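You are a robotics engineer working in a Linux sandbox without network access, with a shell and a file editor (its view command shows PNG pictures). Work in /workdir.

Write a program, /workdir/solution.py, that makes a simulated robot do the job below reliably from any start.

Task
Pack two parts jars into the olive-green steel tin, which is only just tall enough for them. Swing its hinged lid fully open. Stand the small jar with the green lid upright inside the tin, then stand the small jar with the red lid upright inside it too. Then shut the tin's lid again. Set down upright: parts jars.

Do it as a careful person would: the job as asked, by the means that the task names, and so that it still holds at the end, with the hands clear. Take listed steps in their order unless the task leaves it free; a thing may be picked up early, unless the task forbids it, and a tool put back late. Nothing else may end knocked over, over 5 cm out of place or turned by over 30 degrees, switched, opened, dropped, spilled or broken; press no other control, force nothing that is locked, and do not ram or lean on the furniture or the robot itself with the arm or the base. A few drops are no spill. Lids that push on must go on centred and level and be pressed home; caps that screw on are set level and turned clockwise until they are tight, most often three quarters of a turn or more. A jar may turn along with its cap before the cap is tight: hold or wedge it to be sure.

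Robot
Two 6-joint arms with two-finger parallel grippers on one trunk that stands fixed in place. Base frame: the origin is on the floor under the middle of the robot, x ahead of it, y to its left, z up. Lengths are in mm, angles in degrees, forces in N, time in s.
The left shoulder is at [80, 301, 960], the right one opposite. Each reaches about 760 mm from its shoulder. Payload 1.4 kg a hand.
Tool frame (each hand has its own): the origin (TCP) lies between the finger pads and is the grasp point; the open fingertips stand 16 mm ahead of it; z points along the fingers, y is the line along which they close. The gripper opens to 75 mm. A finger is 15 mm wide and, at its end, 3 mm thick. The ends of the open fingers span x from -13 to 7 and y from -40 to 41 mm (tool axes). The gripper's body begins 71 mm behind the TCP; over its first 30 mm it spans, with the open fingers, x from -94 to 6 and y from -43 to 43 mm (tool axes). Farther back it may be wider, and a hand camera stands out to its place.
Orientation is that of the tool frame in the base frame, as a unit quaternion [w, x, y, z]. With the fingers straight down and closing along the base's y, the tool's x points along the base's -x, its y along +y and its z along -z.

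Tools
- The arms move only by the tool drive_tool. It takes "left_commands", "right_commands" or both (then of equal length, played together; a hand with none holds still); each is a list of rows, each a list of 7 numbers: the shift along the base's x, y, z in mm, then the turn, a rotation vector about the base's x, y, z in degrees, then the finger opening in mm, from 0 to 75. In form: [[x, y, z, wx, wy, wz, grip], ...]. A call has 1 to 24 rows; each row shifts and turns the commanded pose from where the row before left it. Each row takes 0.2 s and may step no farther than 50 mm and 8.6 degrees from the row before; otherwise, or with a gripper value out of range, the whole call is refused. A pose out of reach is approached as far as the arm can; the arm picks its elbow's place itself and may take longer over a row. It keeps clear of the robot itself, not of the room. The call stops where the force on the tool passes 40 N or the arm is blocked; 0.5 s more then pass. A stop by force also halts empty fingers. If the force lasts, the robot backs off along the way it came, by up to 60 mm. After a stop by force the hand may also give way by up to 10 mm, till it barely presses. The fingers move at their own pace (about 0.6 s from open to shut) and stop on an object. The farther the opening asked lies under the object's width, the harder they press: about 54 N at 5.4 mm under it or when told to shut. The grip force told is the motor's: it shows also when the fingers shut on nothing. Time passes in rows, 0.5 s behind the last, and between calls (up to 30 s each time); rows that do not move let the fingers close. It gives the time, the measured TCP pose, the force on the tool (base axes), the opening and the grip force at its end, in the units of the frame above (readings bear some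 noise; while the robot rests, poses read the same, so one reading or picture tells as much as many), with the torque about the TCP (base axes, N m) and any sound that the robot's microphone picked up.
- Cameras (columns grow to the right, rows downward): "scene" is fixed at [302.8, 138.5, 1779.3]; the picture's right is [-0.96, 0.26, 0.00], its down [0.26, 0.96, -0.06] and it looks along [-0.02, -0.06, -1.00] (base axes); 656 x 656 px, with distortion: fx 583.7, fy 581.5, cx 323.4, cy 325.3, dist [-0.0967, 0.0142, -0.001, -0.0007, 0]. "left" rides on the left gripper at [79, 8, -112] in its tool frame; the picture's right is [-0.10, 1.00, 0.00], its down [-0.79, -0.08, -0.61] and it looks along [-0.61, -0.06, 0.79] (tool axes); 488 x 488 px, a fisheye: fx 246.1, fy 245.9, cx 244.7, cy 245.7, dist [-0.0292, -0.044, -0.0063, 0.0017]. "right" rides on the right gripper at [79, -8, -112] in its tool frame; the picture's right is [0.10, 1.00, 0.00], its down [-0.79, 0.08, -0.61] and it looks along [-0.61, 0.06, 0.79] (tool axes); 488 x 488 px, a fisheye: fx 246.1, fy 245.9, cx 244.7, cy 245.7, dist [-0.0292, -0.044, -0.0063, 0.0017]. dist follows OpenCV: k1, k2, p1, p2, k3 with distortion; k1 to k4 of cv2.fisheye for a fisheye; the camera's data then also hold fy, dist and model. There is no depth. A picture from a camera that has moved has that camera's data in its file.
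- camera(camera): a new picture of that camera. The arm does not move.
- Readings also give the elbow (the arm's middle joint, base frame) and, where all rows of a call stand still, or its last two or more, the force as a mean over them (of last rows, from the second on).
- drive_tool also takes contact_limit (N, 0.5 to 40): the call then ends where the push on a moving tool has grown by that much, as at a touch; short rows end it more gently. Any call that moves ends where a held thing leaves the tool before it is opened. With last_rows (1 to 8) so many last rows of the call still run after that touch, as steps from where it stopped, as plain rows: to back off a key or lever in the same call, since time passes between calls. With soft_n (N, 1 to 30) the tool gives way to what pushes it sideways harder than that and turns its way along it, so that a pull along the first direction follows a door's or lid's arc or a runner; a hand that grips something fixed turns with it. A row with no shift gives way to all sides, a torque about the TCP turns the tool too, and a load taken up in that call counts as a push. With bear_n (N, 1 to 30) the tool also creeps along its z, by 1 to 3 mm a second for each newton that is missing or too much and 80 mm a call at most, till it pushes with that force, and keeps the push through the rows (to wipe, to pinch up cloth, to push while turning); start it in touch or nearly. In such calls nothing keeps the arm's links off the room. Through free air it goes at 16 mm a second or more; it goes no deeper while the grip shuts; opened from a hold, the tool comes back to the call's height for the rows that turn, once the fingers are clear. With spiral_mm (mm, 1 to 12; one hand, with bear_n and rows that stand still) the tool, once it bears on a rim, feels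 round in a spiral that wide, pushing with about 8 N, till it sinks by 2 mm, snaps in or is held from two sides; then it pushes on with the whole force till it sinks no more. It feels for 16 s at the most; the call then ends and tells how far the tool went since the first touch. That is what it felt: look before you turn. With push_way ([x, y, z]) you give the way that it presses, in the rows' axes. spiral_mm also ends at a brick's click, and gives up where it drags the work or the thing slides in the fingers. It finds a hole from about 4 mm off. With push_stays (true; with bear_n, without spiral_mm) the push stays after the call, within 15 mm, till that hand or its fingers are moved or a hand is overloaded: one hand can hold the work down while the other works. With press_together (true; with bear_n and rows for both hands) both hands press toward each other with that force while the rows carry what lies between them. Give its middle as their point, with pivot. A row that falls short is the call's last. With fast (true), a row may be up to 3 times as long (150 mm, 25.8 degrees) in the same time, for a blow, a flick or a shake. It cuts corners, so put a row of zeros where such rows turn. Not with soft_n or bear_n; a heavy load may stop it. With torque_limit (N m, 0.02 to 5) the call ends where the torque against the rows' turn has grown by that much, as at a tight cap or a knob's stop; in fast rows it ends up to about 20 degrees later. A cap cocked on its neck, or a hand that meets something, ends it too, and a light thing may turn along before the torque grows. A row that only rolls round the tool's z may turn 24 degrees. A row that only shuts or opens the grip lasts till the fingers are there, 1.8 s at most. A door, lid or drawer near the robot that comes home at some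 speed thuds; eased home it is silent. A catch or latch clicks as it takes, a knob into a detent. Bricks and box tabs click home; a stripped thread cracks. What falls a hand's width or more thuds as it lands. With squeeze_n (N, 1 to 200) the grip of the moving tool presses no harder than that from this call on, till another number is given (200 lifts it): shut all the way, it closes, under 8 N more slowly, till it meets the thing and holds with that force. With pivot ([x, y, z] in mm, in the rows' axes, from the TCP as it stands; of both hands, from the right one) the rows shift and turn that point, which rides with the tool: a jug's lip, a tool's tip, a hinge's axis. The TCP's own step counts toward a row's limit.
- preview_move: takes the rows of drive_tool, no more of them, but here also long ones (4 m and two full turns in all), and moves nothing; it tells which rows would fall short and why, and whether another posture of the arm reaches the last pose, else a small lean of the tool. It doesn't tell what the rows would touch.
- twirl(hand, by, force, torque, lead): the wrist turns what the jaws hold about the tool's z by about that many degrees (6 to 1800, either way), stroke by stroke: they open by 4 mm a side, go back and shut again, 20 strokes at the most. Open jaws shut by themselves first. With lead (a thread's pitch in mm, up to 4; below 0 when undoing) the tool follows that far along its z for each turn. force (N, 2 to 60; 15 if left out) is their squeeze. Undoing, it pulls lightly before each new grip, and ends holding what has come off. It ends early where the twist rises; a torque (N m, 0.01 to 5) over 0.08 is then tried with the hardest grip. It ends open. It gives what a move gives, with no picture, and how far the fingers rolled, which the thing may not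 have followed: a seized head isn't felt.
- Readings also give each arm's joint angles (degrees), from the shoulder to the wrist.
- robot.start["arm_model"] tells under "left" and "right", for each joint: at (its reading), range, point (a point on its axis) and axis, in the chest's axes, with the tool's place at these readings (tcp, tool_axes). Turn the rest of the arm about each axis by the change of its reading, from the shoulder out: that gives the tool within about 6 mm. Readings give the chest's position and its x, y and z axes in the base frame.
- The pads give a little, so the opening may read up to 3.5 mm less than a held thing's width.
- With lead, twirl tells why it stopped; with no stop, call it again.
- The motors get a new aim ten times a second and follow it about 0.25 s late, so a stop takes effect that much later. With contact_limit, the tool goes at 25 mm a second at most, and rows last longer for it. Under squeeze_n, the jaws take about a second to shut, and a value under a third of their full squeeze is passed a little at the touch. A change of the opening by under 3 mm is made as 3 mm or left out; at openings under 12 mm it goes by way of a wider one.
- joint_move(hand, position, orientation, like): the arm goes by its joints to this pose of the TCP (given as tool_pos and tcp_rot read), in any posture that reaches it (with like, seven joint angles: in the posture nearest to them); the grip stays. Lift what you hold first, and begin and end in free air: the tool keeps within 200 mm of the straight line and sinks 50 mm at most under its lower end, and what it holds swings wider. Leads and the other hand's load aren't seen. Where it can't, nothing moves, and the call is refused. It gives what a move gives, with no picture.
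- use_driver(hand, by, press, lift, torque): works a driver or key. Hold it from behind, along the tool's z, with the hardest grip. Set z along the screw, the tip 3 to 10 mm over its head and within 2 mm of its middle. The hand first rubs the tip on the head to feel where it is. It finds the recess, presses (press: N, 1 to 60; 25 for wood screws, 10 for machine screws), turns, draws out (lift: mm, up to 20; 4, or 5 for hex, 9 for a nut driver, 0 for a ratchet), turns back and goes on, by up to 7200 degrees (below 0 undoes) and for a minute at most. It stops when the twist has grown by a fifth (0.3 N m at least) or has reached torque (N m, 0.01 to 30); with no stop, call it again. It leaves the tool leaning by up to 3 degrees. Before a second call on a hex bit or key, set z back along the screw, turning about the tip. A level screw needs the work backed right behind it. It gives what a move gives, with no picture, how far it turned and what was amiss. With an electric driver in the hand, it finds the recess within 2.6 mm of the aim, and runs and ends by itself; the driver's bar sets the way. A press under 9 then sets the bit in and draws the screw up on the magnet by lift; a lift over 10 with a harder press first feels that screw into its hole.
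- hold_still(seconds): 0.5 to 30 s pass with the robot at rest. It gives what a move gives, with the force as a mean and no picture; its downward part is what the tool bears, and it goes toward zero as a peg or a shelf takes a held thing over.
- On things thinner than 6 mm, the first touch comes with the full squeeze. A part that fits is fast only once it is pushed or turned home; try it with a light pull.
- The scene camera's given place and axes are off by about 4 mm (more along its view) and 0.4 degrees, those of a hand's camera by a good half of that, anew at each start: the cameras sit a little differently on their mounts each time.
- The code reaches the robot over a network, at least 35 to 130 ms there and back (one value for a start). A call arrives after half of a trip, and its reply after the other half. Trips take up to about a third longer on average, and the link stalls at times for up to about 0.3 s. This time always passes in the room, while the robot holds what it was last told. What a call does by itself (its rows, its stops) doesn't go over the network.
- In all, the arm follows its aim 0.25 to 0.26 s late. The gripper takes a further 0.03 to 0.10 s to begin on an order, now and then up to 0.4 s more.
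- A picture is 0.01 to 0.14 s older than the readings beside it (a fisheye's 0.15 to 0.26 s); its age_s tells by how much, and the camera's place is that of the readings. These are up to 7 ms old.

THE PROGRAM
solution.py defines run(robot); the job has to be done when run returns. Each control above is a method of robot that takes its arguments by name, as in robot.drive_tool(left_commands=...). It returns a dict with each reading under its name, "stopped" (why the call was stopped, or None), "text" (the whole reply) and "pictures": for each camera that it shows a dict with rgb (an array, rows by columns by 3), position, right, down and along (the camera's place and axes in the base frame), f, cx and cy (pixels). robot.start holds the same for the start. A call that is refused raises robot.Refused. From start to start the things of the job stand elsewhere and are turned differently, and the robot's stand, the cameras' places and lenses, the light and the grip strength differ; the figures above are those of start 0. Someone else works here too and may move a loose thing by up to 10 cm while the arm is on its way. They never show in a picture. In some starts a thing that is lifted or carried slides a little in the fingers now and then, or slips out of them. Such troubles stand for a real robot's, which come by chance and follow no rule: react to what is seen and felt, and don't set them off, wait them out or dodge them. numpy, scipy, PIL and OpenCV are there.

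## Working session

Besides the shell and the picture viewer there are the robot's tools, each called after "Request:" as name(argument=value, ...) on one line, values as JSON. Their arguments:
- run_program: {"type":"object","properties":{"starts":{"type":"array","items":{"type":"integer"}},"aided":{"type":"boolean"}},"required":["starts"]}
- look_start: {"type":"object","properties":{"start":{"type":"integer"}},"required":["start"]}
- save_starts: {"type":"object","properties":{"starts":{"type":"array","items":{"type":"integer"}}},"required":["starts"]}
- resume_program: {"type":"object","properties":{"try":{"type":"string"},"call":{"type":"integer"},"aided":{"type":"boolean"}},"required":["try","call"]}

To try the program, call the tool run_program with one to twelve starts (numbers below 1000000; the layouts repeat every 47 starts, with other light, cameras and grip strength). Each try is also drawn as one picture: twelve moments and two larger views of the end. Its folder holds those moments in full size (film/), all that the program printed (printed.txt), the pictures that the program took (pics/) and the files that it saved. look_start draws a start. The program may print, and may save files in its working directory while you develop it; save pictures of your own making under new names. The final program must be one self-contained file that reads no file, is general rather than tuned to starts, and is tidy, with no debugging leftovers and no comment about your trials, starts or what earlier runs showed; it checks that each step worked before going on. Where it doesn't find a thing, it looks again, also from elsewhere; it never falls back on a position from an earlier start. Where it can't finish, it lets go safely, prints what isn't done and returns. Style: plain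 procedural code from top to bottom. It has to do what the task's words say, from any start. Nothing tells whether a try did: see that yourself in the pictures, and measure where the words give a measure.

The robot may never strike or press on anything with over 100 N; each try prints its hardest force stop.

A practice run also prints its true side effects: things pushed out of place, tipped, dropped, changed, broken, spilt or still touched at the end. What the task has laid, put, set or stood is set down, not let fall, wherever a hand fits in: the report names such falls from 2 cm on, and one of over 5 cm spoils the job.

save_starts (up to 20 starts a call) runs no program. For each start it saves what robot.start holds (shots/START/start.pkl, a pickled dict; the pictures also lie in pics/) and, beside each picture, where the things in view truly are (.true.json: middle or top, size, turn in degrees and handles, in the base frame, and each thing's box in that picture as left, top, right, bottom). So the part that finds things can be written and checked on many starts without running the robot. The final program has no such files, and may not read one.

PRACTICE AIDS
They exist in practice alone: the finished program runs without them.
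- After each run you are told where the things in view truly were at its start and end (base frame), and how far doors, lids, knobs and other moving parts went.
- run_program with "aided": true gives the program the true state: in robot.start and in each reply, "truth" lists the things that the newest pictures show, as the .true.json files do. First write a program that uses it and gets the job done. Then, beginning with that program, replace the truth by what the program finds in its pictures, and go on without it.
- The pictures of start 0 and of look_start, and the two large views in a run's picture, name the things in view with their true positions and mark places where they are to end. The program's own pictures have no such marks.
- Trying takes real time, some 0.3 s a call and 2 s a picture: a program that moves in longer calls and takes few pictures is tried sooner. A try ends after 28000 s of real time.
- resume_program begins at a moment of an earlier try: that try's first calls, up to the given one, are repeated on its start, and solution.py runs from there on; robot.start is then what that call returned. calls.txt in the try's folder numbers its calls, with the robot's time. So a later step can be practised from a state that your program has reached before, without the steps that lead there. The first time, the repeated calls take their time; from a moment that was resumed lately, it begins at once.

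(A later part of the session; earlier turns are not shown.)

```bash
cd /workdir; cat src/d_motion.py dev/log.py dev/build.sh
```

```text
# ---------------------------------------------------------------- moving
# The rig is a dict: the robot, its latest reading, and for each hand the commanded pose ("aim"),
# the commanded opening, the trim that makes up for the sag of its joints, the doubt about JOINT_ERROR,
# and its load: None, or a jar's colour and its pose in the tool frame.

JOINT_LAG = np.array([0.2, 0.7, 0.35, 0.2, 0.2, 0.2])


def read_pose(rig, hand):
    w, x, y, z = rig["reading"][hand + "_tcp_rot"]
    return make_pose(rig["reading"][hand + "_tool_pos"], Rotation.from_quat([x, y, z, w]).as_matrix())


def make_rig(robot):
    rig = {"robot": robot, "reading": robot.start}
    rig["aim"] = {hand: read_pose(rig, hand) for hand in HANDS}
    rig["opening"] = {hand: JAR_OPENING for hand in HANDS}
    rig["load"] = {hand: None for hand in HANDS}
    rig["trim"] = {hand: np.zeros(6) for hand in HANDS}
    rig["doubt"] = {hand: np.diag(np.array([1.0, 1.5, 1.5, 2.0, 2.0, 3.5]) ** 2) for hand in HANDS}
    return rig


def joints_of(rig, hand):
    return solve_arm(hand, read_pose(rig, hand))[0] + JOINT_ERROR[hand]


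def pose_of(rig, hand):
    return tool_pose(hand, joints_of(rig, hand))


def width_of(rig, hand):
    return rig["reading"][hand + "_width"]


def is_holding(rig, hand):
    """Whether the hand still has its jar. A jar that has slipped out is forgotten."""
    if rig["opening"][hand] > 0.0 or width_of(rig, hand) < 36.0:
        rig["load"][hand] = None
    return rig["load"][hand] is not None


def nearest_joints(hand, poses):
    """Joint angles for poses; a pose that is out of reach is approached as far as the arm can."""
    joints = np.clip(solve_arm(hand, poses)[0] - JOINT_ERROR[hand], 1.5 - JOINT_LIMITS, JOINT_LIMITS - 1.5)
    joints[..., 2] = np.maximum(joints[..., 2], 24.0)
    return joints + JOINT_ERROR[hand]


def subdivide(hand, path, step):
    """A path of joint angles cut into pieces of at most this many mm, and as many degrees as a sixth of it."""
    pieces = [path[:1]]
    for start, end in zip(path[:-1], path[1:]):
        poses = tool_pose(hand, np.linspace(start, end, 9))
        shift = np.linalg.norm(np.diff(poses[:, :3, 3], axis=0), axis=1).max()
        turned = np.linalg.norm(turn_vector(poses[1:, :3, :3] @ poses[:-1, :3, :3].transpose(0, 2, 1)), axis=1).max()
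        count = int(np.ceil(8 * max(shift / step, turned / min(step / 2, 6.0)) + 1e-6))
        pieces.append(np.linspace(start, end, count + 1)[1:])
    return np.vstack(pieces)


def send_rows(rig, hand, rows, **options):
    """Play rows on one hand. False where the robot stopped short."""
    for first in range(0, len(rows), 24):
        commands = [[*map(float, row), float(rig["opening"][hand])] for row in rows[first:first + 24]]
        try:
            rig["reading"] = rig["robot"].drive_tool(**{hand + "_commands": commands}, **options)
            short = rig["reading"]["stopped"] or "out of reach" in rig["reading"]["text"]
        except rig["robot"].Refused:
            short = True
        if short:
            LOG('STOPPED', rig["reading"]["stopped"], rig["reading"]["text"][rig["reading"]["text"].find('out of reach'):][:150])
            rig["trim"][hand] = np.zeros(6)
            rig["aim"][hand] = read_pose(rig, hand)
            return False
    return True


def drive(rig, hand, path, step=12.0, **options):
    """Move through a list of joint angles, leading each joint by what its friction holds back."""
    path = subdivide(hand, np.vstack([joints_of(rig, hand), *path]), step)
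    lead = JOINT_LAG * np.tanh(np.diff(path, axis=0) / 0.15) + rig["trim"][hand]
    aims = tool_pose(hand, np.clip(path[1:] - JOINT_ERROR[hand] + lead, -JOINT_LIMITS, JOINT_LIMITS))
    aims = np.concatenate([[rig["aim"][hand]], aims])
    rows = np.hstack([np.diff(aims[:, :3, 3], axis=0), turn_vector(aims[1:, :3, :3] @ aims[:-1, :3, :3].transpose(0, 2, 1))])
    parts = np.ceil(np.maximum(np.linalg.norm(rows[:, :3], axis=1) / 48, np.linalg.norm(rows[:, 3:], axis=1) / 8.2) + 1e-9)
    rows = np.repeat(rows / parts[:, None], parts.astype(int), axis=0)
    rig["aim"][hand] = aims[-1]
    return send_rows(rig, hand, np.vstack([rows, np.zeros(6)]), **options)


def move(rig, hand, poses, step=12.0):
    return drive(rig, hand, nearest_joints(hand, np.array(poses)), step)


def settle(rig, hand, pose, tolerance=1.5):
    """Move to a pose and work off the miss that the soft joints leave."""
    goal = nearest_joints(hand, pose)
    for _ in range(4):
        if not drive(rig, hand, [goal]):
            return False
        miss = np.linalg.norm((pose_of(rig, hand) - tool_pose(hand, goal))[:3, 3])
        if miss < tolerance or miss > 15:
            break
        rig["trim"][hand] = np.clip(rig["trim"][hand] + 0.5 * (goal - joints_of(rig, hand)), -2.0, 2.0)
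    return miss < 5.0


def set_fingers(rig, hand, opening, squeeze=200):
    rig["opening"][hand] = opening
    send_rows(rig, hand, np.zeros((3, 6)), squeeze_n=squeeze)
    return width_of(rig, hand)


def clearance_at(hand, joints, opening, obstacles, carried):
    """For each set of joint angles: the room to the known things, and the height over the clutter on the bench."""
    poses = tool_pose(hand, joints)
    centres, radii = body_balls(hand, poses, opening)
    if carried is not None:
        jar_centres, jar_radii = jar_balls(poses @ carried)
        centres, radii = np.concatenate([centres, jar_centres], -2), np.concatenate([radii, jar_radii])
    lowest = (centres[..., 2] - radii).min(-1)
    return np.minimum(gaps(centres, radii, obstacles), lowest - BENCH), lowest - CLUTTER_TOP


def plan_travel(hand, start, goal, opening, obstacles, carried):
    """A clear way between two sets of joint angles, or None. Three via points are bred over some rounds."""
    random = np.random.default_rng(0)
    for spread in (1.0, 1.6, 2.2):
        mean = np.array([[0.05, 0, 0, 50], [0.5, 0, 0, 70], [0.95, 0, 0, 50]]) * [1, 1, 1, spread]
        scatter = np.tile([0.1, 35, 35, 45], (3, 1)) * spread
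        kept = np.array([mean, mean * [1, 0, 0, 0]])
        for _ in range(int(4 * spread)):
            genes = np.concatenate([kept, random.normal(mean, scatter, (30, 3, 4))])
            vias = start + genes[..., :1].clip(0, 1) * (goal - start)
            vias = nearest_joints(hand, shifted(tool_pose(hand, vias), genes[..., 1:]))
            paths = np.concatenate([np.tile(start, (len(vias), 1, 1)), vias, np.tile(goal, (len(vias), 1, 1))], 1)
            steps = np.diff(paths, axis=1)
            samples = paths[:, :-1, None] + steps[:, :, None] * np.arange(0.0625, 1, 0.125)[:, None]
            room, headroom = clearance_at(hand, samples, opening, obstacles, carried)
            badness = 0.12 + np.maximum(1 - room / 40, 0) ** 2 + 30 * np.maximum(1 - room / 14, 0) ** 2
            badness += 0.5 * np.clip(1 - headroom / 25, 0, 1.5) ** 2
            order = np.argsort((badness.mean(-1) * np.linalg.norm(steps * [7, 7, 5, 4, 3, 1.5], axis=-1)).sum(-1))
            kept = genes[order[:6]]
            mean, scatter = kept.mean(0), 0.6 * kept.std(0) + 0.4 * scatter
            if room[order[0]].min() > 30 and headroom[order[0]].min() > 15:
                break
        path = paths[order[0]]
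        room = clearance_at(hand, subdivide(hand, path, 8.0), opening, obstacles, carried)[0]
        LOG('travel', hand, spread, room[0], room.min(), room[-1], tool_pose(hand, path)[1:, :3, 3].round())
        if room.min() > min(room[0] - 3, room[-1] - 3, 8.0):
            return path
    return None


def travel(rig, world, hand, goal):
    """Go to joint angles by a clear way."""
    carried = rig["load"][hand][1] if is_holding(rig, hand) else None
    opening = max(width_of(rig, hand), rig["opening"][hand])
    path = plan_travel(hand, joints_of(rig, hand), goal, opening, obstacles_in(world), carried)
    return path is not None and drive(rig, hand, path[1:], 30.0)


def look(rig, camera):
    """A new view, in which the arms are masked. It holds the same view without the mask as "bare"."""
    picture = rig["robot"].camera(camera=camera)["pictures"][camera]
    correction = pose_of(rig, camera) @ np.linalg.inv(read_pose(rig, camera)) if camera in HANDS else np.eye(4)
    view = bare = make_view(picture, correction)
    for hand in HANDS:
        view = masked(view, *body_balls(hand, pose_of(rig, hand), width_of(rig, hand)))
    return {**view, "bare": bare}


def calibrate(rig, hand, seen, known):
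    """Learn the joints' errors from a thing whose pose is known and which this hand's camera has just seen.

    Returns the correction that this brings to all that the camera has seen from here.
    """
    before = np.linalg.inv(pose_of(rig, hand))
    trials = tool_pose(hand, joints_of(rig, hand) + np.vstack([np.zeros(6), np.eye(6)])) @ before @ seen
    misses = np.hstack([(trials - known)[:, :3, 3], turn_vector(trials[:, :3, :3] @ known[:3, :3].T)])
    effect, doubt = (misses[1:] - misses[0]).T, rig["doubt"][hand] + 0.3 ** 2 * np.eye(6)
    gain = doubt @ effect.T @ np.linalg.inv(effect @ doubt @ effect.T + np.diag(np.array([12, 12, 3, 1.2, 1.2, 1.2]) ** 2))
    JOINT_ERROR[hand] = np.clip(JOINT_ERROR[hand] - gain @ misses[0], -7.0, 7.0)
    rig["doubt"][hand] = doubt - gain @ effect @ doubt
    LOG('calibrate', hand, JOINT_ERROR[hand])
    return pose_of(rig, hand) @ before


# ---- development logging
import pickle as _pk, time as _tm
np.set_printoptions(precision=1, suppress=True, linewidth=220)
DEV_FIND = False
_S = {'rig': None, 'n': 0, 'f': None}
def _fmt(a):
    if isinstance(a, (float, np.floating)): return f'{a:.2f}'
    if isinstance(a, dict): return '{' + ' '.join(f'{k}:{_fmt(v)}' for k, v in a.items()) + '}'
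    if isinstance(a, (tuple, list)): return '(' + ' '.join(_fmt(v) for v in a) + ')'
    return ' '.join(str(a).split())
def LOG(*a):
    if _S['f'] is None: _S['f'] = open('log.txt', 'w')
    t = _S['rig']['reading']['t'] if _S['rig'] else 0
    _S['f'].write(f'{t:6.1f} ' + ' '.join(_fmt(x) for x in a) + '\n'); _S['f'].flush()
_make_rig = make_rig
def make_rig(robot):
    _S['rig'] = _make_rig(robot); return _S['rig']
def _truth(r):
    t = r.get('truth')
    if not t: return
    t = t.get('things', t) if isinstance(t, dict) else t
    out = []
    for x in t:
        n = x['name']
        if n == 'battery tin lid': out.append(f"lid={x.get('now')}")
        elif n in ('steel battery tin', 'green jar lid', 'red jar lid') and 'centre' in x:
            out.append(f"{n.split()[0]}={x['centre']} yaw {x.get('yaw')}" + (f" tilt {x['tilt']}" if x.get('tilt') else ''))
    LOG('     TRUTH', ' '.join(out))
class _Spy:
    def __init__(self, robot): self.r = robot; self.start = robot.start; self.Refused = robot.Refused; self.calls = 0
    def camera(self, camera):
        r = self.r.camera(camera=camera); _S['n'] += 1; self.calls += 1
        _pk.dump({'pic': r['pictures'][camera], 'cam': camera, 'r': {k: v for k, v in _S['rig']['reading'].items() if k != 'pictures'},
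                  'truth': r.get('truth'), 'err': {h: JOINT_ERROR[h].copy() for h in HANDS}}, open(f"snap{_S['n']:03d}.pkl", 'wb'))
        LOG('SNAP', _S['n'], camera, 'call', self.calls); _truth(r)
        return r
    def drive_tool(self, **k):
        r = self.r.drive_tool(**k); self.calls += 1
        if 'heard' in r['text']: LOG('HEARD', r['text'][r['text'].index('heard'):][:60])
        return r
_run = run
def run(robot):
    _run(_Spy(robot)); LOG('END cpu', _tm.process_time())
#!/bin/sh
cd /workdir && cat src/[a-e]_*.py dev/log.py > solution.py && python3 -c "exec(open('solution.py').read())"
```

```bash
cd /workdir; cat src/e_job.py
```

```text
# ---------------------------------------------------------------- looking the bench over

PARK_SWINGS = (35.0, 65.0, 10.0, -15.0, 90.0)
SEARCH_POSTURES = ((-25.0, 25.0), (-55.0, 10.0), (-10.0, 5.0), (10.0, 30.0))


def folded(hand, outward, tilt=10.0):
    """Joint angles with the arm drawn in, swung outward by this much, and the fingers tilted forward."""
    return np.array([outward if hand == "left" else -outward, -5.0, 100.0, 85.0 - tilt, 0.0, 0.0])


def parks_for(rig, hand):
    """Parking postures, sorted by how much of the bench they hide from the scene camera."""
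    eye = np.array(rig["robot"].start["pictures"]["scene"]["position"], float)
    ways = unit(np.array([(x, y, BENCH + 50) for x in range(200, 751, 50) for y in range(-400, 341, 50)]) - eye)
    hidden = []
    for order, swing in enumerate(PARK_SWINGS):
        centres, radii = body_balls(hand, tool_pose(hand, folded(hand, swing)), JAR_OPENING)
        misses = np.linalg.norm(np.cross(ways[:, None], centres - eye), axis=-1) - radii
        hidden.append((misses.min(1) < 10).sum() + order)
    return [folded(hand, PARK_SWINGS[index]) for index in np.argsort(hidden)]


def park(rig, world, hand, joints):
    """Take up a posture; where no clear way is found, rise first."""
    if np.abs(joints_of(rig, hand) - joints).max() < 6 or travel(rig, world, hand, joints):
        return True
    return move(rig, hand, [shifted(pose_of(rig, hand), 50 * UP)]) and travel(rig, world, hand, joints)


def swing_arms_aside(rig, world):
    for hand in HANDS:
        if joints_of(rig, hand)[0] * np.sign(ARM_BASE[hand][1]) < PARK_SWINGS[0] - 8:
            park(rig, world, hand, folded(hand, PARK_SWINGS[0]))


def views_of_bench(rig, world):
    """Views from ever more places: from the scene camera past the parked arms, then from the hands."""
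    for choice in (0, 1):
        for hand in HANDS:
            park(rig, world, hand, parks_for(rig, hand)[choice])
        yield look(rig, "scene")
    for swing, tilt in SEARCH_POSTURES:
        for hand in HANDS:
            swing_arms_aside(rig, world)
            if not is_holding(rig, hand) and park(rig, world, hand, folded(hand, swing, tilt)):
                yield look(rig, hand)


def note_bare(world, place):
    if all(np.linalg.norm(place - known) > 40 for known in world["bare"]):
        world["bare"].append(place)


def survey(rig, world):
    """Find tin and jars anew. Returns what could not be found."""
    tin, jars = None, {}
    for view in views_of_bench(rig, world):
        held = [rig["load"][hand][0] for hand in HANDS if is_holding(rig, hand)]
        likely = (0.0, LID_OPEN) if world["angle"] < 50 else (LID_OPEN, 0.0)
        tin = tin or find_tin(view, likely, world["tin"] if world["bare"] else None) or find_tin(view, (20.0, 50.0, 80.0))
        for colour in ("green", "red", "blue"):
            jar = None if colour in jars or colour in held else find_jar(view, colour)
            if jar is not None:
                jars[colour] = jar
        missing = [f"the {colour} jar" for colour in loose_jars(world) if colour not in jars and colour not in held]
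        missing += [] if tin else ["the tin"]
        if not missing:
            break
    if tin:
        remembered = with_tin(world, tin[0])["jars"]
        world["tin"] = tin[0]
        world["angle"] = world["angle"] if abs(tin[1] - world["angle"]) < 6 else tin[1]
        world["jars"] = {**{colour: remembered[colour] for colour in world["packed"]}, **jars}
        world["packed"] = [colour for colour in world["packed"] if is_inside(world, world["jars"][colour])]
        for thing in [tin[0]] + [jar for colour, jar in jars.items() if colour != "blue" and not is_inside(world, jar)]:
            note_bare(world, thing[:2, 3])
    LOG('survey', missing, tin and (tin[0][:2, 3], yaw_of(tin[0]), tin[1]), {c: j[:3, 3] for c, j in world["jars"].items()})
    swing_arms_aside(rig, world)
    return missing


def sight_tin(rig, world, hand, view, learn=False, angle_slack=2.0):
    """Bring the world into line with the tin as this hand's camera shows it. False if it is not there.

    A first sight (learn) also shows the errors of the arm. One that is far off may as well mean that
    the tin has been moved, so it is believed only after the scene camera has looked again.
    """
    angles = [world["angle"] + d for d in (0, -8, -16, 8) if abs(d) <= angle_slack]
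    found = locate_tin(view, world["tin"], angles, angle_slack)
    if found is None:
        return False
    tin, angle = found
    if learn:
        far_off = np.linalg.norm((tin - world["tin"])[:3, 3]) > 26 or turn_between(tin, world["tin"]) > 9
        world["in doubt"] = far_off and not world["in doubt"]
        if world["in doubt"]:
            return False
        tin = calibrate(rig, hand, tin, world["tin"]) @ tin
        for colour, jar in world["jars"].items():
            world["jars"][colour] = jar if is_inside(world, jar) else shifted(jar, (tin - world["tin"])[:3, 3])
    world.update(with_tin(world, tin), angle=angle)
    return True


# ---------------------------------------------------------------- the lid

def back_away(rig, hand, distance):
    pose = pose_of(rig, hand)
    return move(rig, hand, [backed_off(pose, d) for d in np.linspace(0, distance, 5)[1:]])


def bar_place(tin, angle):
    return apply(lid_frame(tin, angle), [BAR])[0]


def pinch_handle(rig, world, hand, way, step, end_angle):
    """Find the handle with the hand's camera and pinch its bar. Returns the way as planned anew, or None."""
    rig["opening"][hand] = BAR_OPENING + 16
    if not travel(rig, world, hand, nearest_joints(hand, backed_off(way[0], 60))):
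        return None
    for distance in (60, 28):
        if distance < 60:
            rig["opening"][hand] = BAR_OPENING
            settle(rig, hand, backed_off(way[0], distance))
        expected = bar_place(world["tin"], world["angle"])
        if not sight_tin(rig, world, hand, look(rig, hand), learn=distance == 60, angle_slack=4.0 if world["angle"] > 3 else 1.0):
            back_away(rig, hand, 65 - distance)
            return None
        better = plan_lead(world, world["tin"] @ step, end_angle, (hand,), way[0], least_room=2.5)[2] if distance == 60 else None
        way = shifted(way, bar_place(world["tin"], world["angle"]) - expected) if better is None else better

    arrived = settle(rig, hand, backed_off(way[0], 14), 2.5) and settle(rig, hand, way[0])
    held = arrived and 3.0 < set_fingers(rig, hand, 0.0, 12 if abs(end_angle - world["angle"]) > 3 else 20) < 9.0
    LOG('pinch', held, width_of(rig, hand), (pose_of(rig, hand) - way[0])[:3, 3])
    if not held:
        set_fingers(rig, hand, BAR_OPENING)
        back_away(rig, hand, 55)
    return way if held else None


def lead_handle(rig, world, end_tin, end_angle):
    """Pinch the handle's bar, lead it till tin and lid stand as asked, and let go. False if it was not touched."""
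    _, hand, way = plan_lead(world, end_tin, end_angle)
    if hand is None:
        _, hand, way = plan_lead(world, end_tin, end_angle, least_room=2.5)
    step = np.linalg.inv(world["tin"]) @ end_tin
    way = None if hand is None else pinch_handle(rig, world, hand, way, step, end_angle)
    if way is None:
        return False

    led = move(rig, hand, way[:-2], 9.0)
    ending = way[-2:]
    if led and end_angle == LID_OPEN:
        # Led past its stop, the lid would tip the light tin and spring back; so the rest of the way is measured.
        world["angle"] += (end_angle - world["angle"]) * (len(way) - 3) / (len(way) - 1)
        if sight_tin(rig, world, hand, look(rig, hand), angle_slack=8.0):
            rest = bar_place(world["tin"], LID_OPEN + 1.0) - bar_place(world["tin"], world["angle"])
            ending = [make_pose(pose_of(rig, hand)[:3, 3] + rest, way[-1][:3, :3])]
    led = led and move(rig, hand, ending, 2.5)
    LOG('led', led, width_of(rig, hand), (pose_of(rig, hand) - ending[-1])[:3, 3])
    world.update(with_tin(world, world["tin"] @ step), angle=end_angle)
    set_fingers(rig, hand, BAR_OPENING)
    back_away(rig, hand, 55)
    view = look(rig, hand)
    if not sight_tin(rig, world, hand, view, angle_slack=3.0 if end_angle < 3 else 8.0):
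        world["angle"] = LID_OPEN / 2
    return True


# ---------------------------------------------------------------- the jars

def take_jar(rig, world, colour, hand, grip):
    """Grip a jar and lift it a little."""
    rig["opening"][hand] = JAR_OPENING
    if not travel(rig, world, hand, nearest_joints(hand, backed_off(grip, 65))):
        return False
    for distance in (65, 32):
        if distance < 65:
            settle(rig, hand, backed_off(grip, distance))
        jar = locate_jar(look(rig, hand), colour, world["jars"][colour], 30 if distance == 65 else 12)
        if jar is None:
            back_away(rig, hand, 70 - distance)
            return False
        change = (jar - world["jars"][colour])[:3, 3]
        world["jars"][colour] = shifted(world["jars"][colour], change)
        grip = shifted(grip, change)

    arrived = settle(rig, hand, backed_off(grip, 15), 2.5) and settle(rig, hand, grip)
    held = arrived and 38.0 < set_fingers(rig, hand, 0.0) < 50.0
    LOG('grip', held, width_of(rig, hand), rig["reading"][hand + "_gripper_force"], (pose_of(rig, hand) - grip)[:3, 3])
    if not held:
        set_fingers(rig, hand, JAR_OPENING)
        back_away(rig, hand, 65)
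        return False
    rig["load"][hand] = (colour, np.linalg.inv(pose_of(rig, hand)) @ world["jars"].pop(colour))
    move(rig, hand, [shifted(pose_of(rig, hand), height * UP) for height in (LIFT / 2, LIFT)])
    return is_holding(rig, hand)


def sight_load(rig, hand):
    """See how the jar sits in the fingers. Returns the view, in which the jar is masked."""
    view, tool = look(rig, hand), pose_of(rig, hand)
    colour, carried = rig["load"][hand]
    jar = locate_jar(view["bare"], colour, tool @ carried, 6, (8, 3, 8, 3, 8, 3), tool[:3, :3])
    if jar is not None:
        rig["load"][hand] = (colour, np.linalg.inv(tool) @ jar)
    return masked(view, *jar_balls(tool @ rig["load"][hand][1]))


def set_jar_down(rig, world, hand, release, height):
    """Lower the carried jar from this height till it stands, let go, and rise. False if something is in its way."""
    colour, carried = rig["load"][hand]
    lowered = all(settle(rig, hand, shifted(release, h * UP), 2.5) and is_holding(rig, hand) for h in (height, height / 2, 14.0))
    if lowered:
        move(rig, hand, [shifted(release, -5.0 * UP)], 5.0)
        lowered = (pose_of(rig, hand) - release)[2, 3] < 8.0 and is_holding(rig, hand)
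    LOG('lowered', lowered, width_of(rig, hand), (pose_of(rig, hand) - release)[:3, 3], rig["reading"][hand + "_force"])
    here = pose_of(rig, hand)
    if lowered:
        drive(rig, hand, [joints_of(rig, hand)])
        set_fingers(rig, hand, RELEASE_OPENING)
        world["jars"][colour] = here @ carried
    move(rig, hand, [shifted(here, h * UP) for h in np.linspace(0, release[2, 3] + height - here[2, 3], 6)[1:]])
    return lowered


def stand_in_tin(rig, world, hand, release):
    """Stand the carried jar in the tin, at or near this pose of the tool, and see that it stands there."""
    colour, carried = rig["load"][hand]
    sides = (-1, 1) if world["packed"] else (np.sign(into(world["tin"], (release @ carried)[:3, 3])[0]),)
    for attempt in range(4):
        if not travel(rig, world, hand, nearest_joints(hand, shifted(release, OVER_RIM * UP))) or not is_holding(rig, hand):
            return False
        if not sight_tin(rig, world, hand, sight_load(rig, hand), learn=attempt == 0, angle_slack=4.0):
            return False
        release = plan_release(world, hand, rig["load"][hand][1], *slots_in(world, colour, sides), release)
        if release is None:
            return False
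        above = shifted(release, OVER_RIM * UP)
        in_place = np.linalg.norm((above - pose_of(rig, hand))[:2, 3]) < 14 and turn_between(above, pose_of(rig, hand)) < 11
        if in_place and set_jar_down(rig, world, hand, release, OVER_RIM):
            jar = locate_jar(look(rig, hand), colour, world["jars"][colour], 12, (10, 10, 8, 4, 4, 0), outline=cap_outline)
            if jar is not None and abs(into(world["tin"], jar[:3, 3])[2] - 2 - JAR_HEIGHT) < 8 and is_inside(world, jar):
                world["jars"][colour] = jar
                world["packed"].append(colour)
            return colour in world["packed"]
    return False


def stand_on_bench(rig, world, hand, release=None):
    """Stand the carried jar on a bare spot, at or near this pose of the tool."""
    sight_load(rig, hand)
    colour, carried = rig["load"][hand]
    release = plan_release(world, hand, carried, *spots_on_bench(world, colour), release)
    if release is None or not travel(rig, world, hand, nearest_joints(hand, shifted(release, 45 * UP))):
        return False
    return is_holding(rig, hand) and set_jar_down(rig, world, hand, release, 45.0)


def pack_next_jar(rig, world):
    """Take the next jar into the tin, or to a spot from which that can be done. False if there is no way."""
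    colour = loose_jars(world)[0]
    transfer, stand = plan_packing(world)[1], stand_in_tin
    if transfer is None:
        transfer, stand = plan_relay(world, colour)[1], stand_on_bench
    if transfer is None:
        return False
    _, hand, grip, _, release = transfer
    LOG('NOTE', 'transfer', colour, hand, transfer[0], stand.__name__[6:], np.degrees(np.arcsin(-release[2, 0])))
    if take_jar(rig, world, colour, hand, grip):
        stand(rig, world, hand, release)
    return True


def deal_with_load(rig, world, hand, patient):
    """A jar is still in the hand: try the tin again where it now stands, or else put the jar down."""
    colour, carried = rig["load"][hand]
    release = None
    if patient and world["angle"] > 85 and colour == loose_jars(world)[0]:
        release = plan_release(world, hand, carried, *slots_in(world, colour))
    if release is None:
        stand_on_bench(rig, world, hand)
    else:
        stand_in_tin(rig, world, hand, release)


# ---------------------------------------------------------------- the job

def run(robot):
    rig = make_rig(robot)
    world = {"tin": make_pose([0, 0, -1000.0]), "angle": 0.0, "jars": {}, "packed": [], "bare": [], "in doubt": False}
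    home = last_tin = None
    touched = False
    swings = carries = 0
    for _ in range(20):
        missing = survey(rig, world)
        if missing:
            print("Not done: could not find " + " and ".join(missing))
            return
        home = world["tin"] if home is None else home if touched else world["tin"] @ np.linalg.inv(last_tin) @ home
        last_tin, touched = world["tin"], False
        loaded = [hand for hand in HANDS if is_holding(rig, hand)]
        carries = carries + 1 if loaded else 0
        if loaded:
            deal_with_load(rig, world, loaded[0], carries < 3)
        elif loose_jars(world) and world["angle"] < LID_OPEN - 3.5 - 3 * max(swings - 1, 0):
            place = plan_tin_place(world) if world["angle"] < 5 else world["tin"]
            touched = lead_handle(rig, world, place, LID_OPEN if place is world["tin"] else 0.0)
            swings = swings + touched if world["angle"] > 80 else 0
        elif loose_jars(world):
            if not pack_next_jar(rig, world):
                touched = lead_handle(rig, world, world["tin"], -1.0)
        elif world["angle"] > 3.0:
            touched = lead_handle(rig, world, world["tin"], -1.0)
        elif np.linalg.norm((world["tin"] - home)[:2, 3]) > 22 or turn_between(world["tin"], home) > 12:
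            touched = lead_handle(rig, world, home, 0.0)
        else:
            print("Done: both jars stand in the tin and its lid is shut.")
            return
    print("Not done")
```

```bash
cd /workdir; head -90 runs/011_start49/log.txt | cut -c1-230; cat runs/011_start49/printed.txt | head
```

```text
   0.0 travel left 1.00 78.82 78.82 79.75 [[ 270. 106. 1012.] [ 323. 271. 1016.] [ 272. 426. 1017.] [ 260. 440. 1017.]]
   3.9 travel right 1.00 78.23 78.23 79.75 [[ 312. -151. 1013.] [ 329. -301. 1017.] [ 271. -429. 1017.] [ 260. -440. 1017.]]
   7.3 SNAP 1 scene call 3
   7.3 TRUTH lid=-0.0
   7.3 survey () ([573.9 -47.6] 77.41 -0.11) {green:[ 609.9 -194.5 808. ] red:[607.4 146. 808. ] blue:[ 630.7 -304.5 808. ]}
   7.3 tin place 4.81
   7.3 travel right 1.00 79.70 47.94 47.94 [[ 280. -440. 1015.] [ 470. -347. 973.] [ 579. -116. 898.] [ 582. -84. 889.]]
  42.7 SNAP 2 right call 5
  42.7 TRUTH lid=-0.0 steel=[574.0, -43.0, 781.0] yaw 77.0 green=[610.0, -190.0, 802.0] yaw -90.0 red=[610.0, 150.0, 802.0] yaw -90.0
  42.7 locate_tin 0.95 0.85 [ 9.7 15.5 8.1] [ 0.1 -4.3 1.2] 0.29
  42.7 calibrate right [-0.5 0.2 0.5 2. 0.4 1.3]
  46.9 SNAP 3 right call 9
  46.9 TRUTH lid=-0.0 steel=[574.0, -43.0, 781.0] yaw 77.0 green=[610.0, -190.0, 802.0] yaw -90.0 red=[610.0, 150.0, 802.0] yaw -90.0
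  46.9 locate_tin 0.94 0.85 [-0.1 0.3 0.3] [ 0.1 -0.4 -0.1] 0.13
  53.2 pinch True 5.80 [ 0.3 -0.4 -0.7]
  60.2 SNAP 4 right call 16
  60.2 TRUTH lid=82.9 steel=[569.0, -42.0, 781.0] yaw 75.0 green=[610.0, -190.0, 802.0] yaw -90.0 red=[610.0, 150.0, 802.0] yaw -90.0
  60.2 locate_tin 0.97 0.76 [-13.9 -0.1 1.7] [ 0.9 1.8 -2.5] 83.66
  63.9 led True 5.80 [ 0.5 -1.7 0.9]
  68.0 SNAP 5 right call 20
  68.0 TRUTH lid=99.2 steel=[569.0, -42.0, 781.0] yaw 75.0 red=[610.0, 150.0, 802.0] yaw -90.0 green=[610.0, -190.0, 802.0] yaw -90.0
  68.0 locate_tin 0.96 0.90 [-1.5 -2.1 1.1] [ 0.4 0.5 -0.3] 100.04
  68.0 travel right 1.00 6.38 6.38 79.75 [[ 457. -25. 1028.] [ 492. -372. 1056.] [ 281. -461. 1005.] [ 260. -440. 1017.]]
  76.5 SNAP 6 scene call 23
  76.5 TRUTH lid=99.2
  76.5 survey () ([568.1 -45.1] 75.49 100.03) {green:[ 609.9 -194.6 808. ] red:[607.3 145.9 808. ] blue:[ 630.7 -304.5 808. ]}
  76.5 NOTE transfer green right 0.06 on_bench 30.00
  76.5 travel right 1.00 79.76 39.83 39.83 [[ 281. -442. 1012.] [ 450. -383. 953.] [ 567. -223. 865.] [ 574. -201. 853.]]
  81.9 SNAP 7 right call 25
  81.9 TRUTH lid=99.2 green=[610.0, -190.0, 802.0] yaw -90.0 steel=[569.0, -42.0, 781.0] yaw 75.0
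  81.9 locate_jar green 1.00 1.00 [-5.7 7.4 -1.4] [-0.6 -1.5 0. ]
  83.7 SNAP 8 right call 27
  83.7 TRUTH lid=99.2 green=[610.0, -190.0, 802.0] yaw -90.0 steel=[569.0, -42.0, 781.0] yaw 75.0
  83.7 locate_jar green 1.00 1.00 [-1.2 0.9 0.2] [-0.7 -1.3 -0. ]
  88.0 grip True 43.90 53.00 [ 1.2 0.4 -0.6]
  89.6 SNAP 9 right call 32
  89.6 TRUTH lid=99.2 green=[609.0, -187.0, 821.0] yaw -91.0 steel=[569.0, -42.0, 781.0] yaw 75.0
  89.6 locate_jar green 1.00 1.00 [-2.6 2.9 1.3] [-0.7 -2.4 -0. ]
  89.6 release 0.06
  89.6 travel right 1.00 17.20 17.20 40.46 [[ 600. -187. 816.] [ 605. -191. 827.] [ 608. -197. 839.] [ 609. -197. 840.]]
  97.1 lowered True 43.90 [1.6 1.4 0.7] (-0.90 0.40 2.10)
 101.5 travel right 1.00 12.96 12.96 79.75 [[ 589. -257. 913.] [ 453. -421. 994.] [ 332. -454. 1021.] [ 260. -440. 1017.]]
 106.7 SNAP 10 scene call 42
 106.7 TRUTH lid=99.2
 106.7 survey () ([568.9 -46.6] 75.80 99.22) {green:[ 620.8 -198.5 808. ] red:[607.1 146. 808. ] blue:[ 630.7 -304.5 808. ]}
 106.7 NOTE transfer green right 0.07 on_bench 30.00
 106.7 travel right 1.00 79.74 38.39 38.39 [[ 282. -442. 1013.] [ 456. -385. 956.] [ 578. -221. 865.] [ 585. -198. 853.]]
 113.3 SNAP 11 right call 44
 113.3 TRUTH lid=99.2 green=[621.0, -194.0, 802.0] yaw -111.0 steel=[569.0, -42.0, 781.0] yaw 75.0
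 113.3 locate_jar green 1.00 1.00 [-5.8 6.6 -2.2] [-0.7 -1.4 -0. ]
 118.2 SNAP 12 right call 49
 118.2 TRUTH lid=99.2 green=[621.0, -194.0, 802.0] yaw -111.0 steel=[569.0, -42.0, 781.0] yaw 75.0
 118.2 locate_jar green 1.00 1.00 [-0.4 1.4 2.4] [-0.8 -1.3 -0. ]
 123.7 grip True 43.20 52.60 [0.7 0.8 0.7]
 125.4 SNAP 13 right call 55
 125.4 TRUTH lid=99.2 green=[619.0, -190.0, 821.0] yaw -109.0 tilt 1 steel=[569.0, -42.0, 781.0] yaw 75.0
 125.4 locate_jar green 1.00 1.00 [-3.3 3.7 0.4] [-0.8 -2.5 -0. ]
 125.4 release 0.13
 125.4 travel right 1.00 18.38 18.38 38.71 [[ 611. -190. 819.] [ 610. -193. 830.] [ 610. -197. 841.] [ 610. -197. 842.]]
 132.4 lowered True 43.20 [-1.6 1.2 1.1] (-4.60 -0.70 3.00)
 136.8 travel right 1.00 13.65 13.65 79.75 [[ 585. -258. 915.] [ 451. -420. 996.] [ 331. -454. 1022.] [ 260. -440. 1017.]]
 141.9 SNAP 14 scene call 65
 141.9 TRUTH lid=99.2
 141.9 survey () ([569. -46.7] 75.73 99.24) {green:[ 614.1 -198.5 808. ] red:[607.2 145.9 808. ] blue:[ 630.7 -304.5 808. ]}
 141.9 NOTE transfer green right 0.07 on_bench 30.00
 141.9 travel right 1.00 79.72 39.58 39.58 [[ 279. -441. 1014.] [ 451. -384. 955.] [ 571. -221. 865.] [ 578. -198. 853.]]
 147.3 SNAP 15 right call 67
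 147.3 TRUTH lid=99.2 green=[614.0, -194.0, 802.0] yaw -119.0 steel=[569.0, -42.0, 781.0] yaw 75.0
 147.3 locate_jar green 1.00 1.00 [-5.9 6.8 -1.3] [-0.8 -1.5 -0. ]
 150.2 SNAP 16 right call 70
 150.2 TRUTH lid=99.2 green=[614.0, -194.0, 802.0] yaw -119.0 steel=[569.0, -42.0, 781.0] yaw 75.0
 150.2 locate_jar green 1.00 1.00 [-1. -0.1 0.5] [-0.9 -1.6 0. ]
 156.2 grip False 74.30 0.10 [-2.2 -0.8 -5.2]
 159.9 travel right 1.00 31.92 31.92 79.75 [[ 566. -215. 859.] [ 450. -381. 950.] [ 279. -441. 1012.] [ 260. -440. 1017.]]
 164.3 SNAP 17 scene call 79
 164.3 TRUTH lid=99.2
 164.3 survey () ([569. -47.] 75.76 99.34) {green:[ 614. -198.5 808. ] red:[607.3 145.8 808. ] blue:[ 630.7 -304.5 808. ]}
 164.3 NOTE transfer green right 0.07 on_bench 30.00
 164.3 travel right 1.00 79.68 39.27 39.27 [[ 278. -442. 1013.] [ 451. -385. 955.] [ 571. -221. 865.] [ 578. -198. 853.]]
 169.9 SNAP 18 right call 81
 169.9 TRUTH lid=99.2 green=[614.0, -194.0, 802.0] yaw -119.0 steel=[569.0, -42.0, 781.0] yaw 75.0
 169.9 locate_jar green 1.00 1.00 [-6. 6.5 -1.2] [-0.5 -1.4 -0. ]
 173.8 SNAP 19 right call 85
 173.8 TRUTH lid=99.2 green=[614.0, -194.0, 802.0] yaw -119.0 steel=[569.0, -42.0, 781.0] yaw 75.0
 173.8 locate_jar green 1.00 1.00 [-1.1 1.4 0.1] [-0.9 -1.5 -0. ]
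 178.1 grip True 43.70 53.00 [0.5 0.4 0.7]
 179.7 SNAP 20 right call 90
 179.7 TRUTH lid=99.2 green=[614.0, -190.0, 824.0] yaw -119.0 steel=[569.0, -42.0, 781.0] yaw 75.0
 179.7 locate_jar green 0.97 1.00 [-1.4 3.8 1.3] [-0.9 -2.2 -0. ]
 179.7 release 0.06
Not done
```

```bash
cd /workdir; python3 dev/brief.py runs/011_start5? runs/011_start6? runs/011_start7?; cat dev/t17.py dev/t9.py; ls dev
```

```text
011_start58 . S pin@27 lid=92.5 led@36 lid=99.2 . S [NOTE transfer green right 0.54 in_tin 35.00] gri43.2@57 low43.2@70 . S [NOTE transfer red right 0.09 in_tin 15.00] gri44.5@97 low44.4@109 . S pin@134 [HEARD heard: thud] led@144 lid=-0.0 . S END 154.1 cpu 8.18
011_start59 . S pin@22 lid=86.5 led@33 lid=99.7 . S [NOTE transfer green right 0.73 in_tin 45.00] gri43.7@55 tin?0.95/0.32@60.2 low43.7@66 . S [NOTE transfer red right 0.23 in_tin 30.00] gri43.3@93 low43.3@105 . S pin@133 led@142 lid=-0.0 . S END 154.0 cpu 7.61
011_start60 . S pin@27 lid=88.0 led@38 lid=100.0 . S [NOTE transfer green right 0.46 in_tin 30.00] gri43.5@63 low43.5@77 . S [NOTE transfer red left 0.09 in_tin 15.00] gri44.0@104 low44.0@122 . S pin@148 [HEARD heard: thud] led@158 lid=-0.0 . S END 169.7 cpu 8.02
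011_start64 . S pin@24 lid=82.0 led@36 lid=100.0 . S [NOTE transfer green right 0.29 in_tin 15.00] gri43.7@61 low43.7@74 . S [NOTE transfer red left 0.41 in_tin 20.00] gri45.6@102 low45.6@115 . S pin@141 [HEARD heard: thud] led@152 lid=-0.0 . S END 163.1 cpu 9.02
011_start67 . S pin@21 lid=85.2 tin?0.73/0.69@29.5 led@33 lid=98.0 . S [NOTE transfer green right 0.74 in_tin 40.00] gri43.7@58 tin?0.91/0.31@63.4 low43.7@73 . S [NOTE transfer red left 0.09 in_tin 15.00] gri44.7@99 low44.7@113 . S pin@138 [HEARD heard: thud] led@148 lid=-0.0 . S END 157.8 cpu 7.97
011_start68 . S pin@23 lid=88.7 led@33 lid=99.8 . S [NOTE transfer green right 2.66 in_tin 55.00] jar?0.59@56.5 . S [NOTE transfer green right 2.57 in_tin 55.00] gri44.3@85 lid=98.5 low44.3@105 . S [NOTE transfer red left 0.05 in_tin 20.00] jar?0.77@128.5 gri44.0@134 . TILT13 S low43.5@160 . S pin@189 [HEARD heard: thud] led@199 lid=-0.0 . S END 210.4 cpu 10.26
011_start69 . S pin@22 lid=85.2 led@34 lid=99.3 . S [NOTE transfer green right 0.62 in_tin 45.00] gri43.8@64 jar?0.70@71.8 low43.8@80 . S [NOTE transfer red left 0.14 in_tin 30.00] gri43.5@109 low43.5@121 . S pin@150 [HEARD heard: thud] led@160 lid=-0.0 . S END 170.0 cpu 7.96
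011_start70 . S pin@18 lid=90.2 led@26 lid=98.9 . S [NOTE transfer green right 0.29 in_tin 15.00] gri44.0@46 low44.0@61 . S [NOTE transfer red right 0.11 in_tin 20.00] gri44.1@84 low44.1@96 . S [STOPPED None out of reach, approached as far as the arm can: row 11 (r] . S [STOPPED None out of reach, approached as far as the arm can: row 11 (r] . S pin@139 led@146 [HEARD heard: thud] lid=-0.0 . S END 154.1 cpu 10.22
011_start71 . S pin@23 lid=89.9 led@32 lid=100.0 . S [NOTE transfer green right 0.39 in_tin 25.00] gri44.1@55 . TILT15 S TILT6 low44.1@83 . S [NOTE transfer red left 0.11 in_tin 20.00] gri43.3@111 low43.3@126 . S pin@154 led@162 lid=-0.0 . S END 172.1 cpu 9.30
exec(open('dev/t9.py').read().split("if __name__")[0])
def LOG(*a):
    global last;last=a
for s in (map(int,sys.argv[1:]) if sys.argv[1:] else range(40)):
    w=true_world(s);t0=time.time();c=job_cost(w)
    if c>3.7 or sys.argv[1:]:
        T=plan_tin_place(w);print(s,f'{c:.1f} -> {last[1]:.1f}',(T-w['tin'])[:2,3],round(half_turn(yaw_of(T)-yaw_of(w['tin']))),f'job {job_cost({**w,"tin":T}):.1f}',f'{time.time()-t0:.0f}s',flush=True)
exec(open('dev/vt.py').read());exec(open('src/c_planning.py').read())
def true_world(s):
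    d,t=shot(s);T,a=true_tin(list(t.values()))
    g=t.get('green jar lid');r=t.get('red jar lid');b=t.get('blue jar lid')
    g=np.array(g['centre']) if g else None;r=np.array(r['centre']) if r else None
    if g is None:g=r+[240,-240,0]
    if r is None:r=g+[0,340,0]
    b=np.array(b['centre']) if b else g+([92,-63,0] if abs(g[0]-r[0])>50 else [20,-110,0])
    return {'tin':T,'angle':0.,'jars':{k:make_pose([*p[:2],808]) for k,p in (('green',g),('red',r),('blue',b))}}
def lt(tin,P):
    R=tin[:3,:3].T@P[:3,:3];y=R[:,1]*np.sign(R[1,1]) if abs(R[1,1])>1e-3 else R[:,1];return round(np.degrees(np.arctan2(-y[2],y[1]))),round(np.degrees(np.arcsin(-R[0,2]*np.sign(R[0,0]))))
if __name__=='__main__':
  q=np.array([20,30,80,40,25,-50.]);print(solve_arm('left',tool_pose('left',q))[0])
  for s in range(40):
    w=true_world(s);t0=time.time();c,h,arc=plan_swing(w,100.);t1=time.time()
    pc,side=plan_packing(w);t2=time.time();w['angle']=100.
    g=plan_transfer(w,'green',(side,))
    if g[1]: w['jars']['green']=w['tin']@g[3]
    r=plan_transfer(w,'red')
    f=lambda g:(f'{g[0]:.1f}',g[1],g[1] and (round(np.degrees(np.arcsin(-g[2][2,0]))),g[3][:2,3].tolist(),round(yaw_of(np.linalg.inv(w["tin"])@g[4]))))
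    print(s,f'{c:.1f}',h,h and (lt(w['tin'],arc[0]),lt(w['tin'],arc[-1])),f'| {pc:.1f}',*f(g),*f(r),f'{t1-t0:.1f} {t2-t1:.1f}')
aid.py
base.py
brief.py
build.sh
cam.py
e1.py
e2.py
e3.py
h.png
kin.py
log.py
m0.png
m12.png
m18.png
m24.png
m30.png
m36.png
m6.png
mont.py
rep.sh
sh.py
snap.py
summ.py
t1.py
t10.py
t11.py
t12.py
t13.py
t14.py
t15.py
t16.py
t17.py
t18.py
t19.py
t2.py
t20.py
t21.py
t22.py
t23.py
t24.py
t3.py
t4.py
t5.py
t6.py
t7.py
t8.py
t9.py
vt.py
```

```bash
cd /workdir; grep -v "travel" runs/011_start71/log.txt | sed -n '18,62p' | cut -c1-200; echo; grep -v "travel" runs/011_start68/log.txt | sed -n '20,85p' | cut -c1-200
```

```text
  37.4 TRUTH lid=100.0 red=[339.0, 170.0, 802.0] yaw -45.0 steel=[447.0, 9.0, 781.0] yaw -17.0 green=[580.0, -70.0, 802.0] yaw -45.0
  37.4 locate_tin 0.93 0.91 [-2.3 0.3 -0. ] [0. 0.7 0. ] 98.89
  41.9 SNAP 6 scene call 21
  41.9 TRUTH lid=100.0 red=[339.0, 170.0, 802.0] yaw -45.0
  41.9 survey () ([441.2 7.7] -17.77 100.38) {green:[574.4 -72. 808. ] red:[335.2 170. 808. ] blue:[ 666.7 -135.7 808. ]}
  41.9 NOTE transfer green right 0.39 in_tin 25.00
  48.3 SNAP 7 right call 23
  48.3 TRUTH lid=100.0 green=[580.0, -70.0, 802.0] yaw -45.0 steel=[447.0, 9.0, 781.0] yaw -17.0
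  48.3 locate_jar green 1.00 1.00 [11.2 15.8 13.5] [ 0.6 -4.4 0. ]
  50.2 SNAP 8 right call 25
  50.2 TRUTH lid=100.0 green=[580.0, -70.0, 802.0] yaw -45.0 steel=[447.0, 9.0, 781.0] yaw -17.0
  50.2 locate_jar green 1.00 1.00 [-3. 0.8 -1.6] [ 0.9 -5. 0. ]
  55.5 grip True 44.10 50.70 [ 1.2 -0.4 1.2]
  60.9 SNAP 9 right call 32
  60.9 TRUTH lid=100.0 green=[475.0, -28.0, 869.0] yaw -83.0 tilt 5 steel=[447.0, 9.0, 781.0] yaw -17.0 red=[339.0, 170.0, 802.0] yaw -45.0
  60.9 locate_jar green 0.94 1.00 [-2.1 0.4 -1.4] [-2.4 -5.5 0. ]
  60.9 locate_tin 0.89 0.51 [ 9.8 23.2 10.4] [ 1.2 -4.3 0.3] 98.92
  66.5 SNAP 10 scene call 34
  66.5 TRUTH lid=100.0 green=[267.0, -433.0, 1017.0] yaw -101.0 tilt 15 red=[339.0, 170.0, 802.0] yaw -45.0
  66.5 survey () ([441.4 7.6] -17.75 100.19) {red:[335.2 170. 808. ] blue:[ 666.7 -135.6 808. ]}
  66.5 release 0.29
  72.4 SNAP 11 right call 36
  72.4 TRUTH lid=100.0 green=[409.0, -6.0, 878.0] yaw -88.0 tilt 6 steel=[447.0, 9.0, 781.0] yaw -17.0 red=[339.0, 170.0, 802.0] yaw -45.0
  72.4 locate_jar green 1.00 1.00 [0.3 0.2 0.6] [-0.3 -0.2 -0. ]
  72.4 locate_tin 0.98 0.57 [ 9.9 26.2 14.3] [ 1.4 -4.4 0.7] 99.92
  72.4 calibrate right [-0.8 0.7 1. 1.9 1.1 0.1]
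  72.4 release 0.56
  76.1 SNAP 12 right call 38
  76.1 TRUTH lid=100.0 green=[409.0, 15.0, 885.0] yaw -88.0 tilt 2 steel=[447.0, 9.0, 781.0] yaw -17.0 red=[339.0, 170.0, 802.0] yaw -45.0
  76.1 locate_jar green 0.98 1.00 [-0.2 0.1 -0.1] [-0.1 0.1 -0. ]
  76.1 locate_tin 0.97 0.58 [ 1.6 -0.6 0.2] [ 0.8 -0.5 -0.3] 100.01
  76.1 release 0.33
  83.6 lowered True 44.10 [ 0.3 1.4 -2. ] (0.30 0.60 2.40)
  89.0 SNAP 13 right call 47
  89.0 TRUTH lid=100.0 green=[412.0, 16.0, 804.0] yaw -88.0 steel=[447.0, 9.0, 781.0] yaw -17.0 red=[339.0, 170.0, 802.0] yaw -45.0
  89.0 locate_jar green 0.95 1.00 [ 5.3 2.4 -0.1] [-0.1 -0.6 0. ]
  94.8 SNAP 14 scene call 49
  94.8 TRUTH lid=100.0 red=[339.0, 170.0, 802.0] yaw -45.0
  94.8 survey () ([442.2 8.1] -17.70 101.14) {green:[408.3 14.8 808. ] red:[335.2 170. 808. ] blue:[ 666.7 -135.7 808. ]}
  94.8 NOTE transfer red left 0.11 in_tin 20.00
 102.7 SNAP 15 left call 52
 102.7 TRUTH lid=100.0 red=[339.0, 170.0, 802.0] yaw -45.0 green=[412.0, 16.0, 804.0] yaw -88.0 steel=[447.0, 9.0, 781.0] yaw -17.0
 102.7 locate_jar red 1.00 1.00 [-0.4 -1.6 -1.6] [-0.7 0.9 -0. ]
 107.5 SNAP 16 left call 57
 107.5 TRUTH lid=100.0 red=[339.0, 170.0, 802.0] yaw -45.0 green=[412.0, 16.0, 804.0] yaw -88.0 steel=[447.0, 9.0, 781.0] yaw -17.0

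  43.1 SNAP 6 scene call 21
  43.1 TRUTH lid=99.8 red=[296.0, 143.0, 802.0] yaw -45.0
  43.1 survey () ([447.2 -0. ] -171.85 101.60) {green:[543.7 -98.6 808. ] red:[301.9 142.6 808. ] blue:[ 636.3 -162.1 808. ]}
  43.1 NOTE transfer green right 2.66 in_tin 55.00
  51.6 SNAP 7 right call 24
  51.6 TRUTH lid=99.8 green=[536.0, -98.0, 802.0] yaw -45.0 steel=[440.0, 1.0, 781.0] yaw -172.0
  51.6 locate_jar green 1.00 1.00 [-5.6 -1. -2.4] [0.3 0.1 0. ]
  56.5 SNAP 8 right call 29
  56.5 TRUTH lid=99.8 green=[536.0, -98.0, 802.0] yaw -45.0 steel=[440.0, 1.0, 781.0] yaw -172.0
  56.5 locate_jar green 0.59 1.00 [0.8 0.5 2.1] [-0.3 -0.1 0. ]
  65.6 SNAP 9 scene call 33
  65.6 TRUTH lid=99.8 red=[296.0, 143.0, 802.0] yaw -45.0
  65.6 survey () ([446.2 0.9] -171.82 100.15) {green:[543.6 -98.6 808. ] red:[301.8 142.6 808. ] blue:[ 636.4 -162.1 808. ]}
  65.6 NOTE transfer green right 2.57 in_tin 55.00
  74.2 SNAP 10 right call 36
  74.2 TRUTH lid=99.8 green=[536.0, -98.0, 802.0] yaw -45.0 steel=[440.0, 1.0, 781.0] yaw -172.0
  74.2 locate_jar green 1.00 1.00 [-5.2 -1.8 -2.5] [ 0.6 -0.2 0. ]
  78.8 SNAP 11 right call 41
  78.8 TRUTH lid=99.8 green=[536.0, -98.0, 802.0] yaw -45.0 steel=[440.0, 1.0, 781.0] yaw -172.0
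  78.8 locate_jar green 1.00 1.00 [1. 0.1 1.8] [0.7 0.1 0. ]
  85.9 grip True 44.30 55.30 [-1.4 -0.1 0.1]
  95.8 SNAP 12 right call 51
  95.8 TRUTH lid=98.5 green=[481.0, 5.0, 878.0] yaw -147.0 tilt 1 steel=[440.0, 1.0, 781.0] yaw -172.0 red=[296.0, 143.0, 802.0] yaw -45.0
  95.8 locate_jar green 0.83 1.00 [ 5. -1.2 -5.6] [-0.7 -0.2 -0. ]
  95.8 locate_tin 0.83 0.34 [-0.7 -1.4 0.4] [ 0. -0.2 -2.1] 98.22
  95.8 calibrate right [ 0.2 0.3 -0.1 -0.4 -0.1 -1.7]
  95.8 release 0.62
 105.0 lowered True 44.30 [2.4 2.7 1.2] (-0.70 0.50 2.70)
 110.3 SNAP 13 right call 62
 110.3 TRUTH lid=98.6 green=[482.0, 9.0, 804.0] yaw -151.0 steel=[440.0, 1.0, 781.0] yaw -172.0 red=[296.0, 143.0, 802.0] yaw -45.0
 110.3 locate_jar green 1.00 1.00 [0.2 0.9 0. ] [-0.3 0.4 -0. ]
 117.8 SNAP 14 scene call 65
 117.8 TRUTH lid=98.6 red=[296.0, 143.0, 802.0] yaw -45.0
 117.8 survey () ([446.3 0.7] -172.05 99.15) {green:[489. 8.5 808. ] red:[301.9 142.5 808. ] blue:[ 636.4 -162. 808. ]}
 117.8 NOTE transfer red left 0.05 in_tin 20.00
 125.6 SNAP 15 left call 68
 125.6 TRUTH lid=98.6 red=[296.0, 143.0, 802.0] yaw -45.0 steel=[440.0, 1.0, 781.0] yaw -172.0 green=[482.0, 9.0, 804.0] yaw -151.0
 125.6 locate_jar red 0.92 1.00 [ -9.7 -12.9 1.8] [-1.1 -0. -0. ]
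 128.5 SNAP 16 left call 71
 128.5 TRUTH lid=98.6 red=[296.0, 143.0, 802.0] yaw -45.0 steel=[440.0, 1.0, 781.0] yaw -172.0 green=[482.0, 9.0, 804.0] yaw -151.0
 128.5 locate_jar red 0.77 1.00 [-2. -0.1 1.3] [-1.9 -0. -0. ]
 134.9 grip True 44.00 55.80 [-0.9 0.6 -0.4]
 140.1 SNAP 17 left call 79
 140.1 TRUTH lid=98.6 red=[420.0, 30.0, 877.0] yaw -8.0 tilt 3 green=[482.0, 9.0, 804.0] yaw -151.0 steel=[440.0, 1.0, 781.0] yaw -172.0
 140.1 locate_jar red 1.00 1.00 [-3.5 -2.4 -3.5] [-0. -1.7 0. ]
 140.1 locate_tin 0.98 0.59 [ -7.6 -24.6 6. ] [-2.4 -0.9 -0.2] 98.72
 145.9 SNAP 18 scene call 81
 145.9 TRUTH lid=98.6 red=[262.0, 433.0, 1018.0] yaw 109.0 tilt 13
 145.9 survey () ([446.2 0.8] -171.96 99.05) {green:[489. 8.5 808. ] blue:[ 636.4 -162.1 808. ]}
 145.9 release 0.05
 151.9 SNAP 19 left call 83
 151.9 TRUTH lid=98.6 red=[424.0, 32.0, 883.0] yaw -8.0 tilt 3 green=[482.0, 9.0, 804.0] yaw -151.0 steel=[440.0, 1.0, 781.0] yaw -172.0
 151.9 locate_jar red 1.00 1.00 [-0.2 -0.2 -0.3] [-0.1 -0. 0. ]
 151.9 locate_tin 0.96 0.58 [ -7.3 -25.4 5.6] [-2.2 -1.1 -0.2] 98.81
 151.9 calibrate left [0.7 0.2 0.4 1.2 1.2 0.6]
 151.9 release 0.29
 154.0 SNAP 20 left call 85
 154.0 TRUTH lid=98.6 red=[414.0, 13.0, 881.0] yaw -8.0 tilt 1 green=[482.0, 9.0, 804.0] yaw -151.0 steel=[440.0, 1.0, 781.0] yaw -172.0
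 154.0 locate_jar red 0.97 1.00 [ 0.2 -0.2 -0.1] [-0.7 -0. 0. ]
 154.0 locate_tin 0.97 0.62 [-0.1 -0.6 2.2] [-1.2 0.1 -0.4] 98.92
 154.0 release 0.05
 160.0 lowered True 43.50 [-0.6 0.2 -2.8] (-0.40 -1.30 2.60)
 165.2 SNAP 21 left call 93
 165.2 TRUTH lid=98.7 red=[410.0, 10.0, 804.0] yaw -10.0 green=[482.0, 9.0, 804.0] yaw -151.0 steel=[440.0, 1.0, 781.0] yaw -172.0
 165.2 locate_jar red 1.00 1.00 [-2. -2.6 1.9] [-0.1 0.3 0. ]
 170.7 SNAP 22 scene call 95
```

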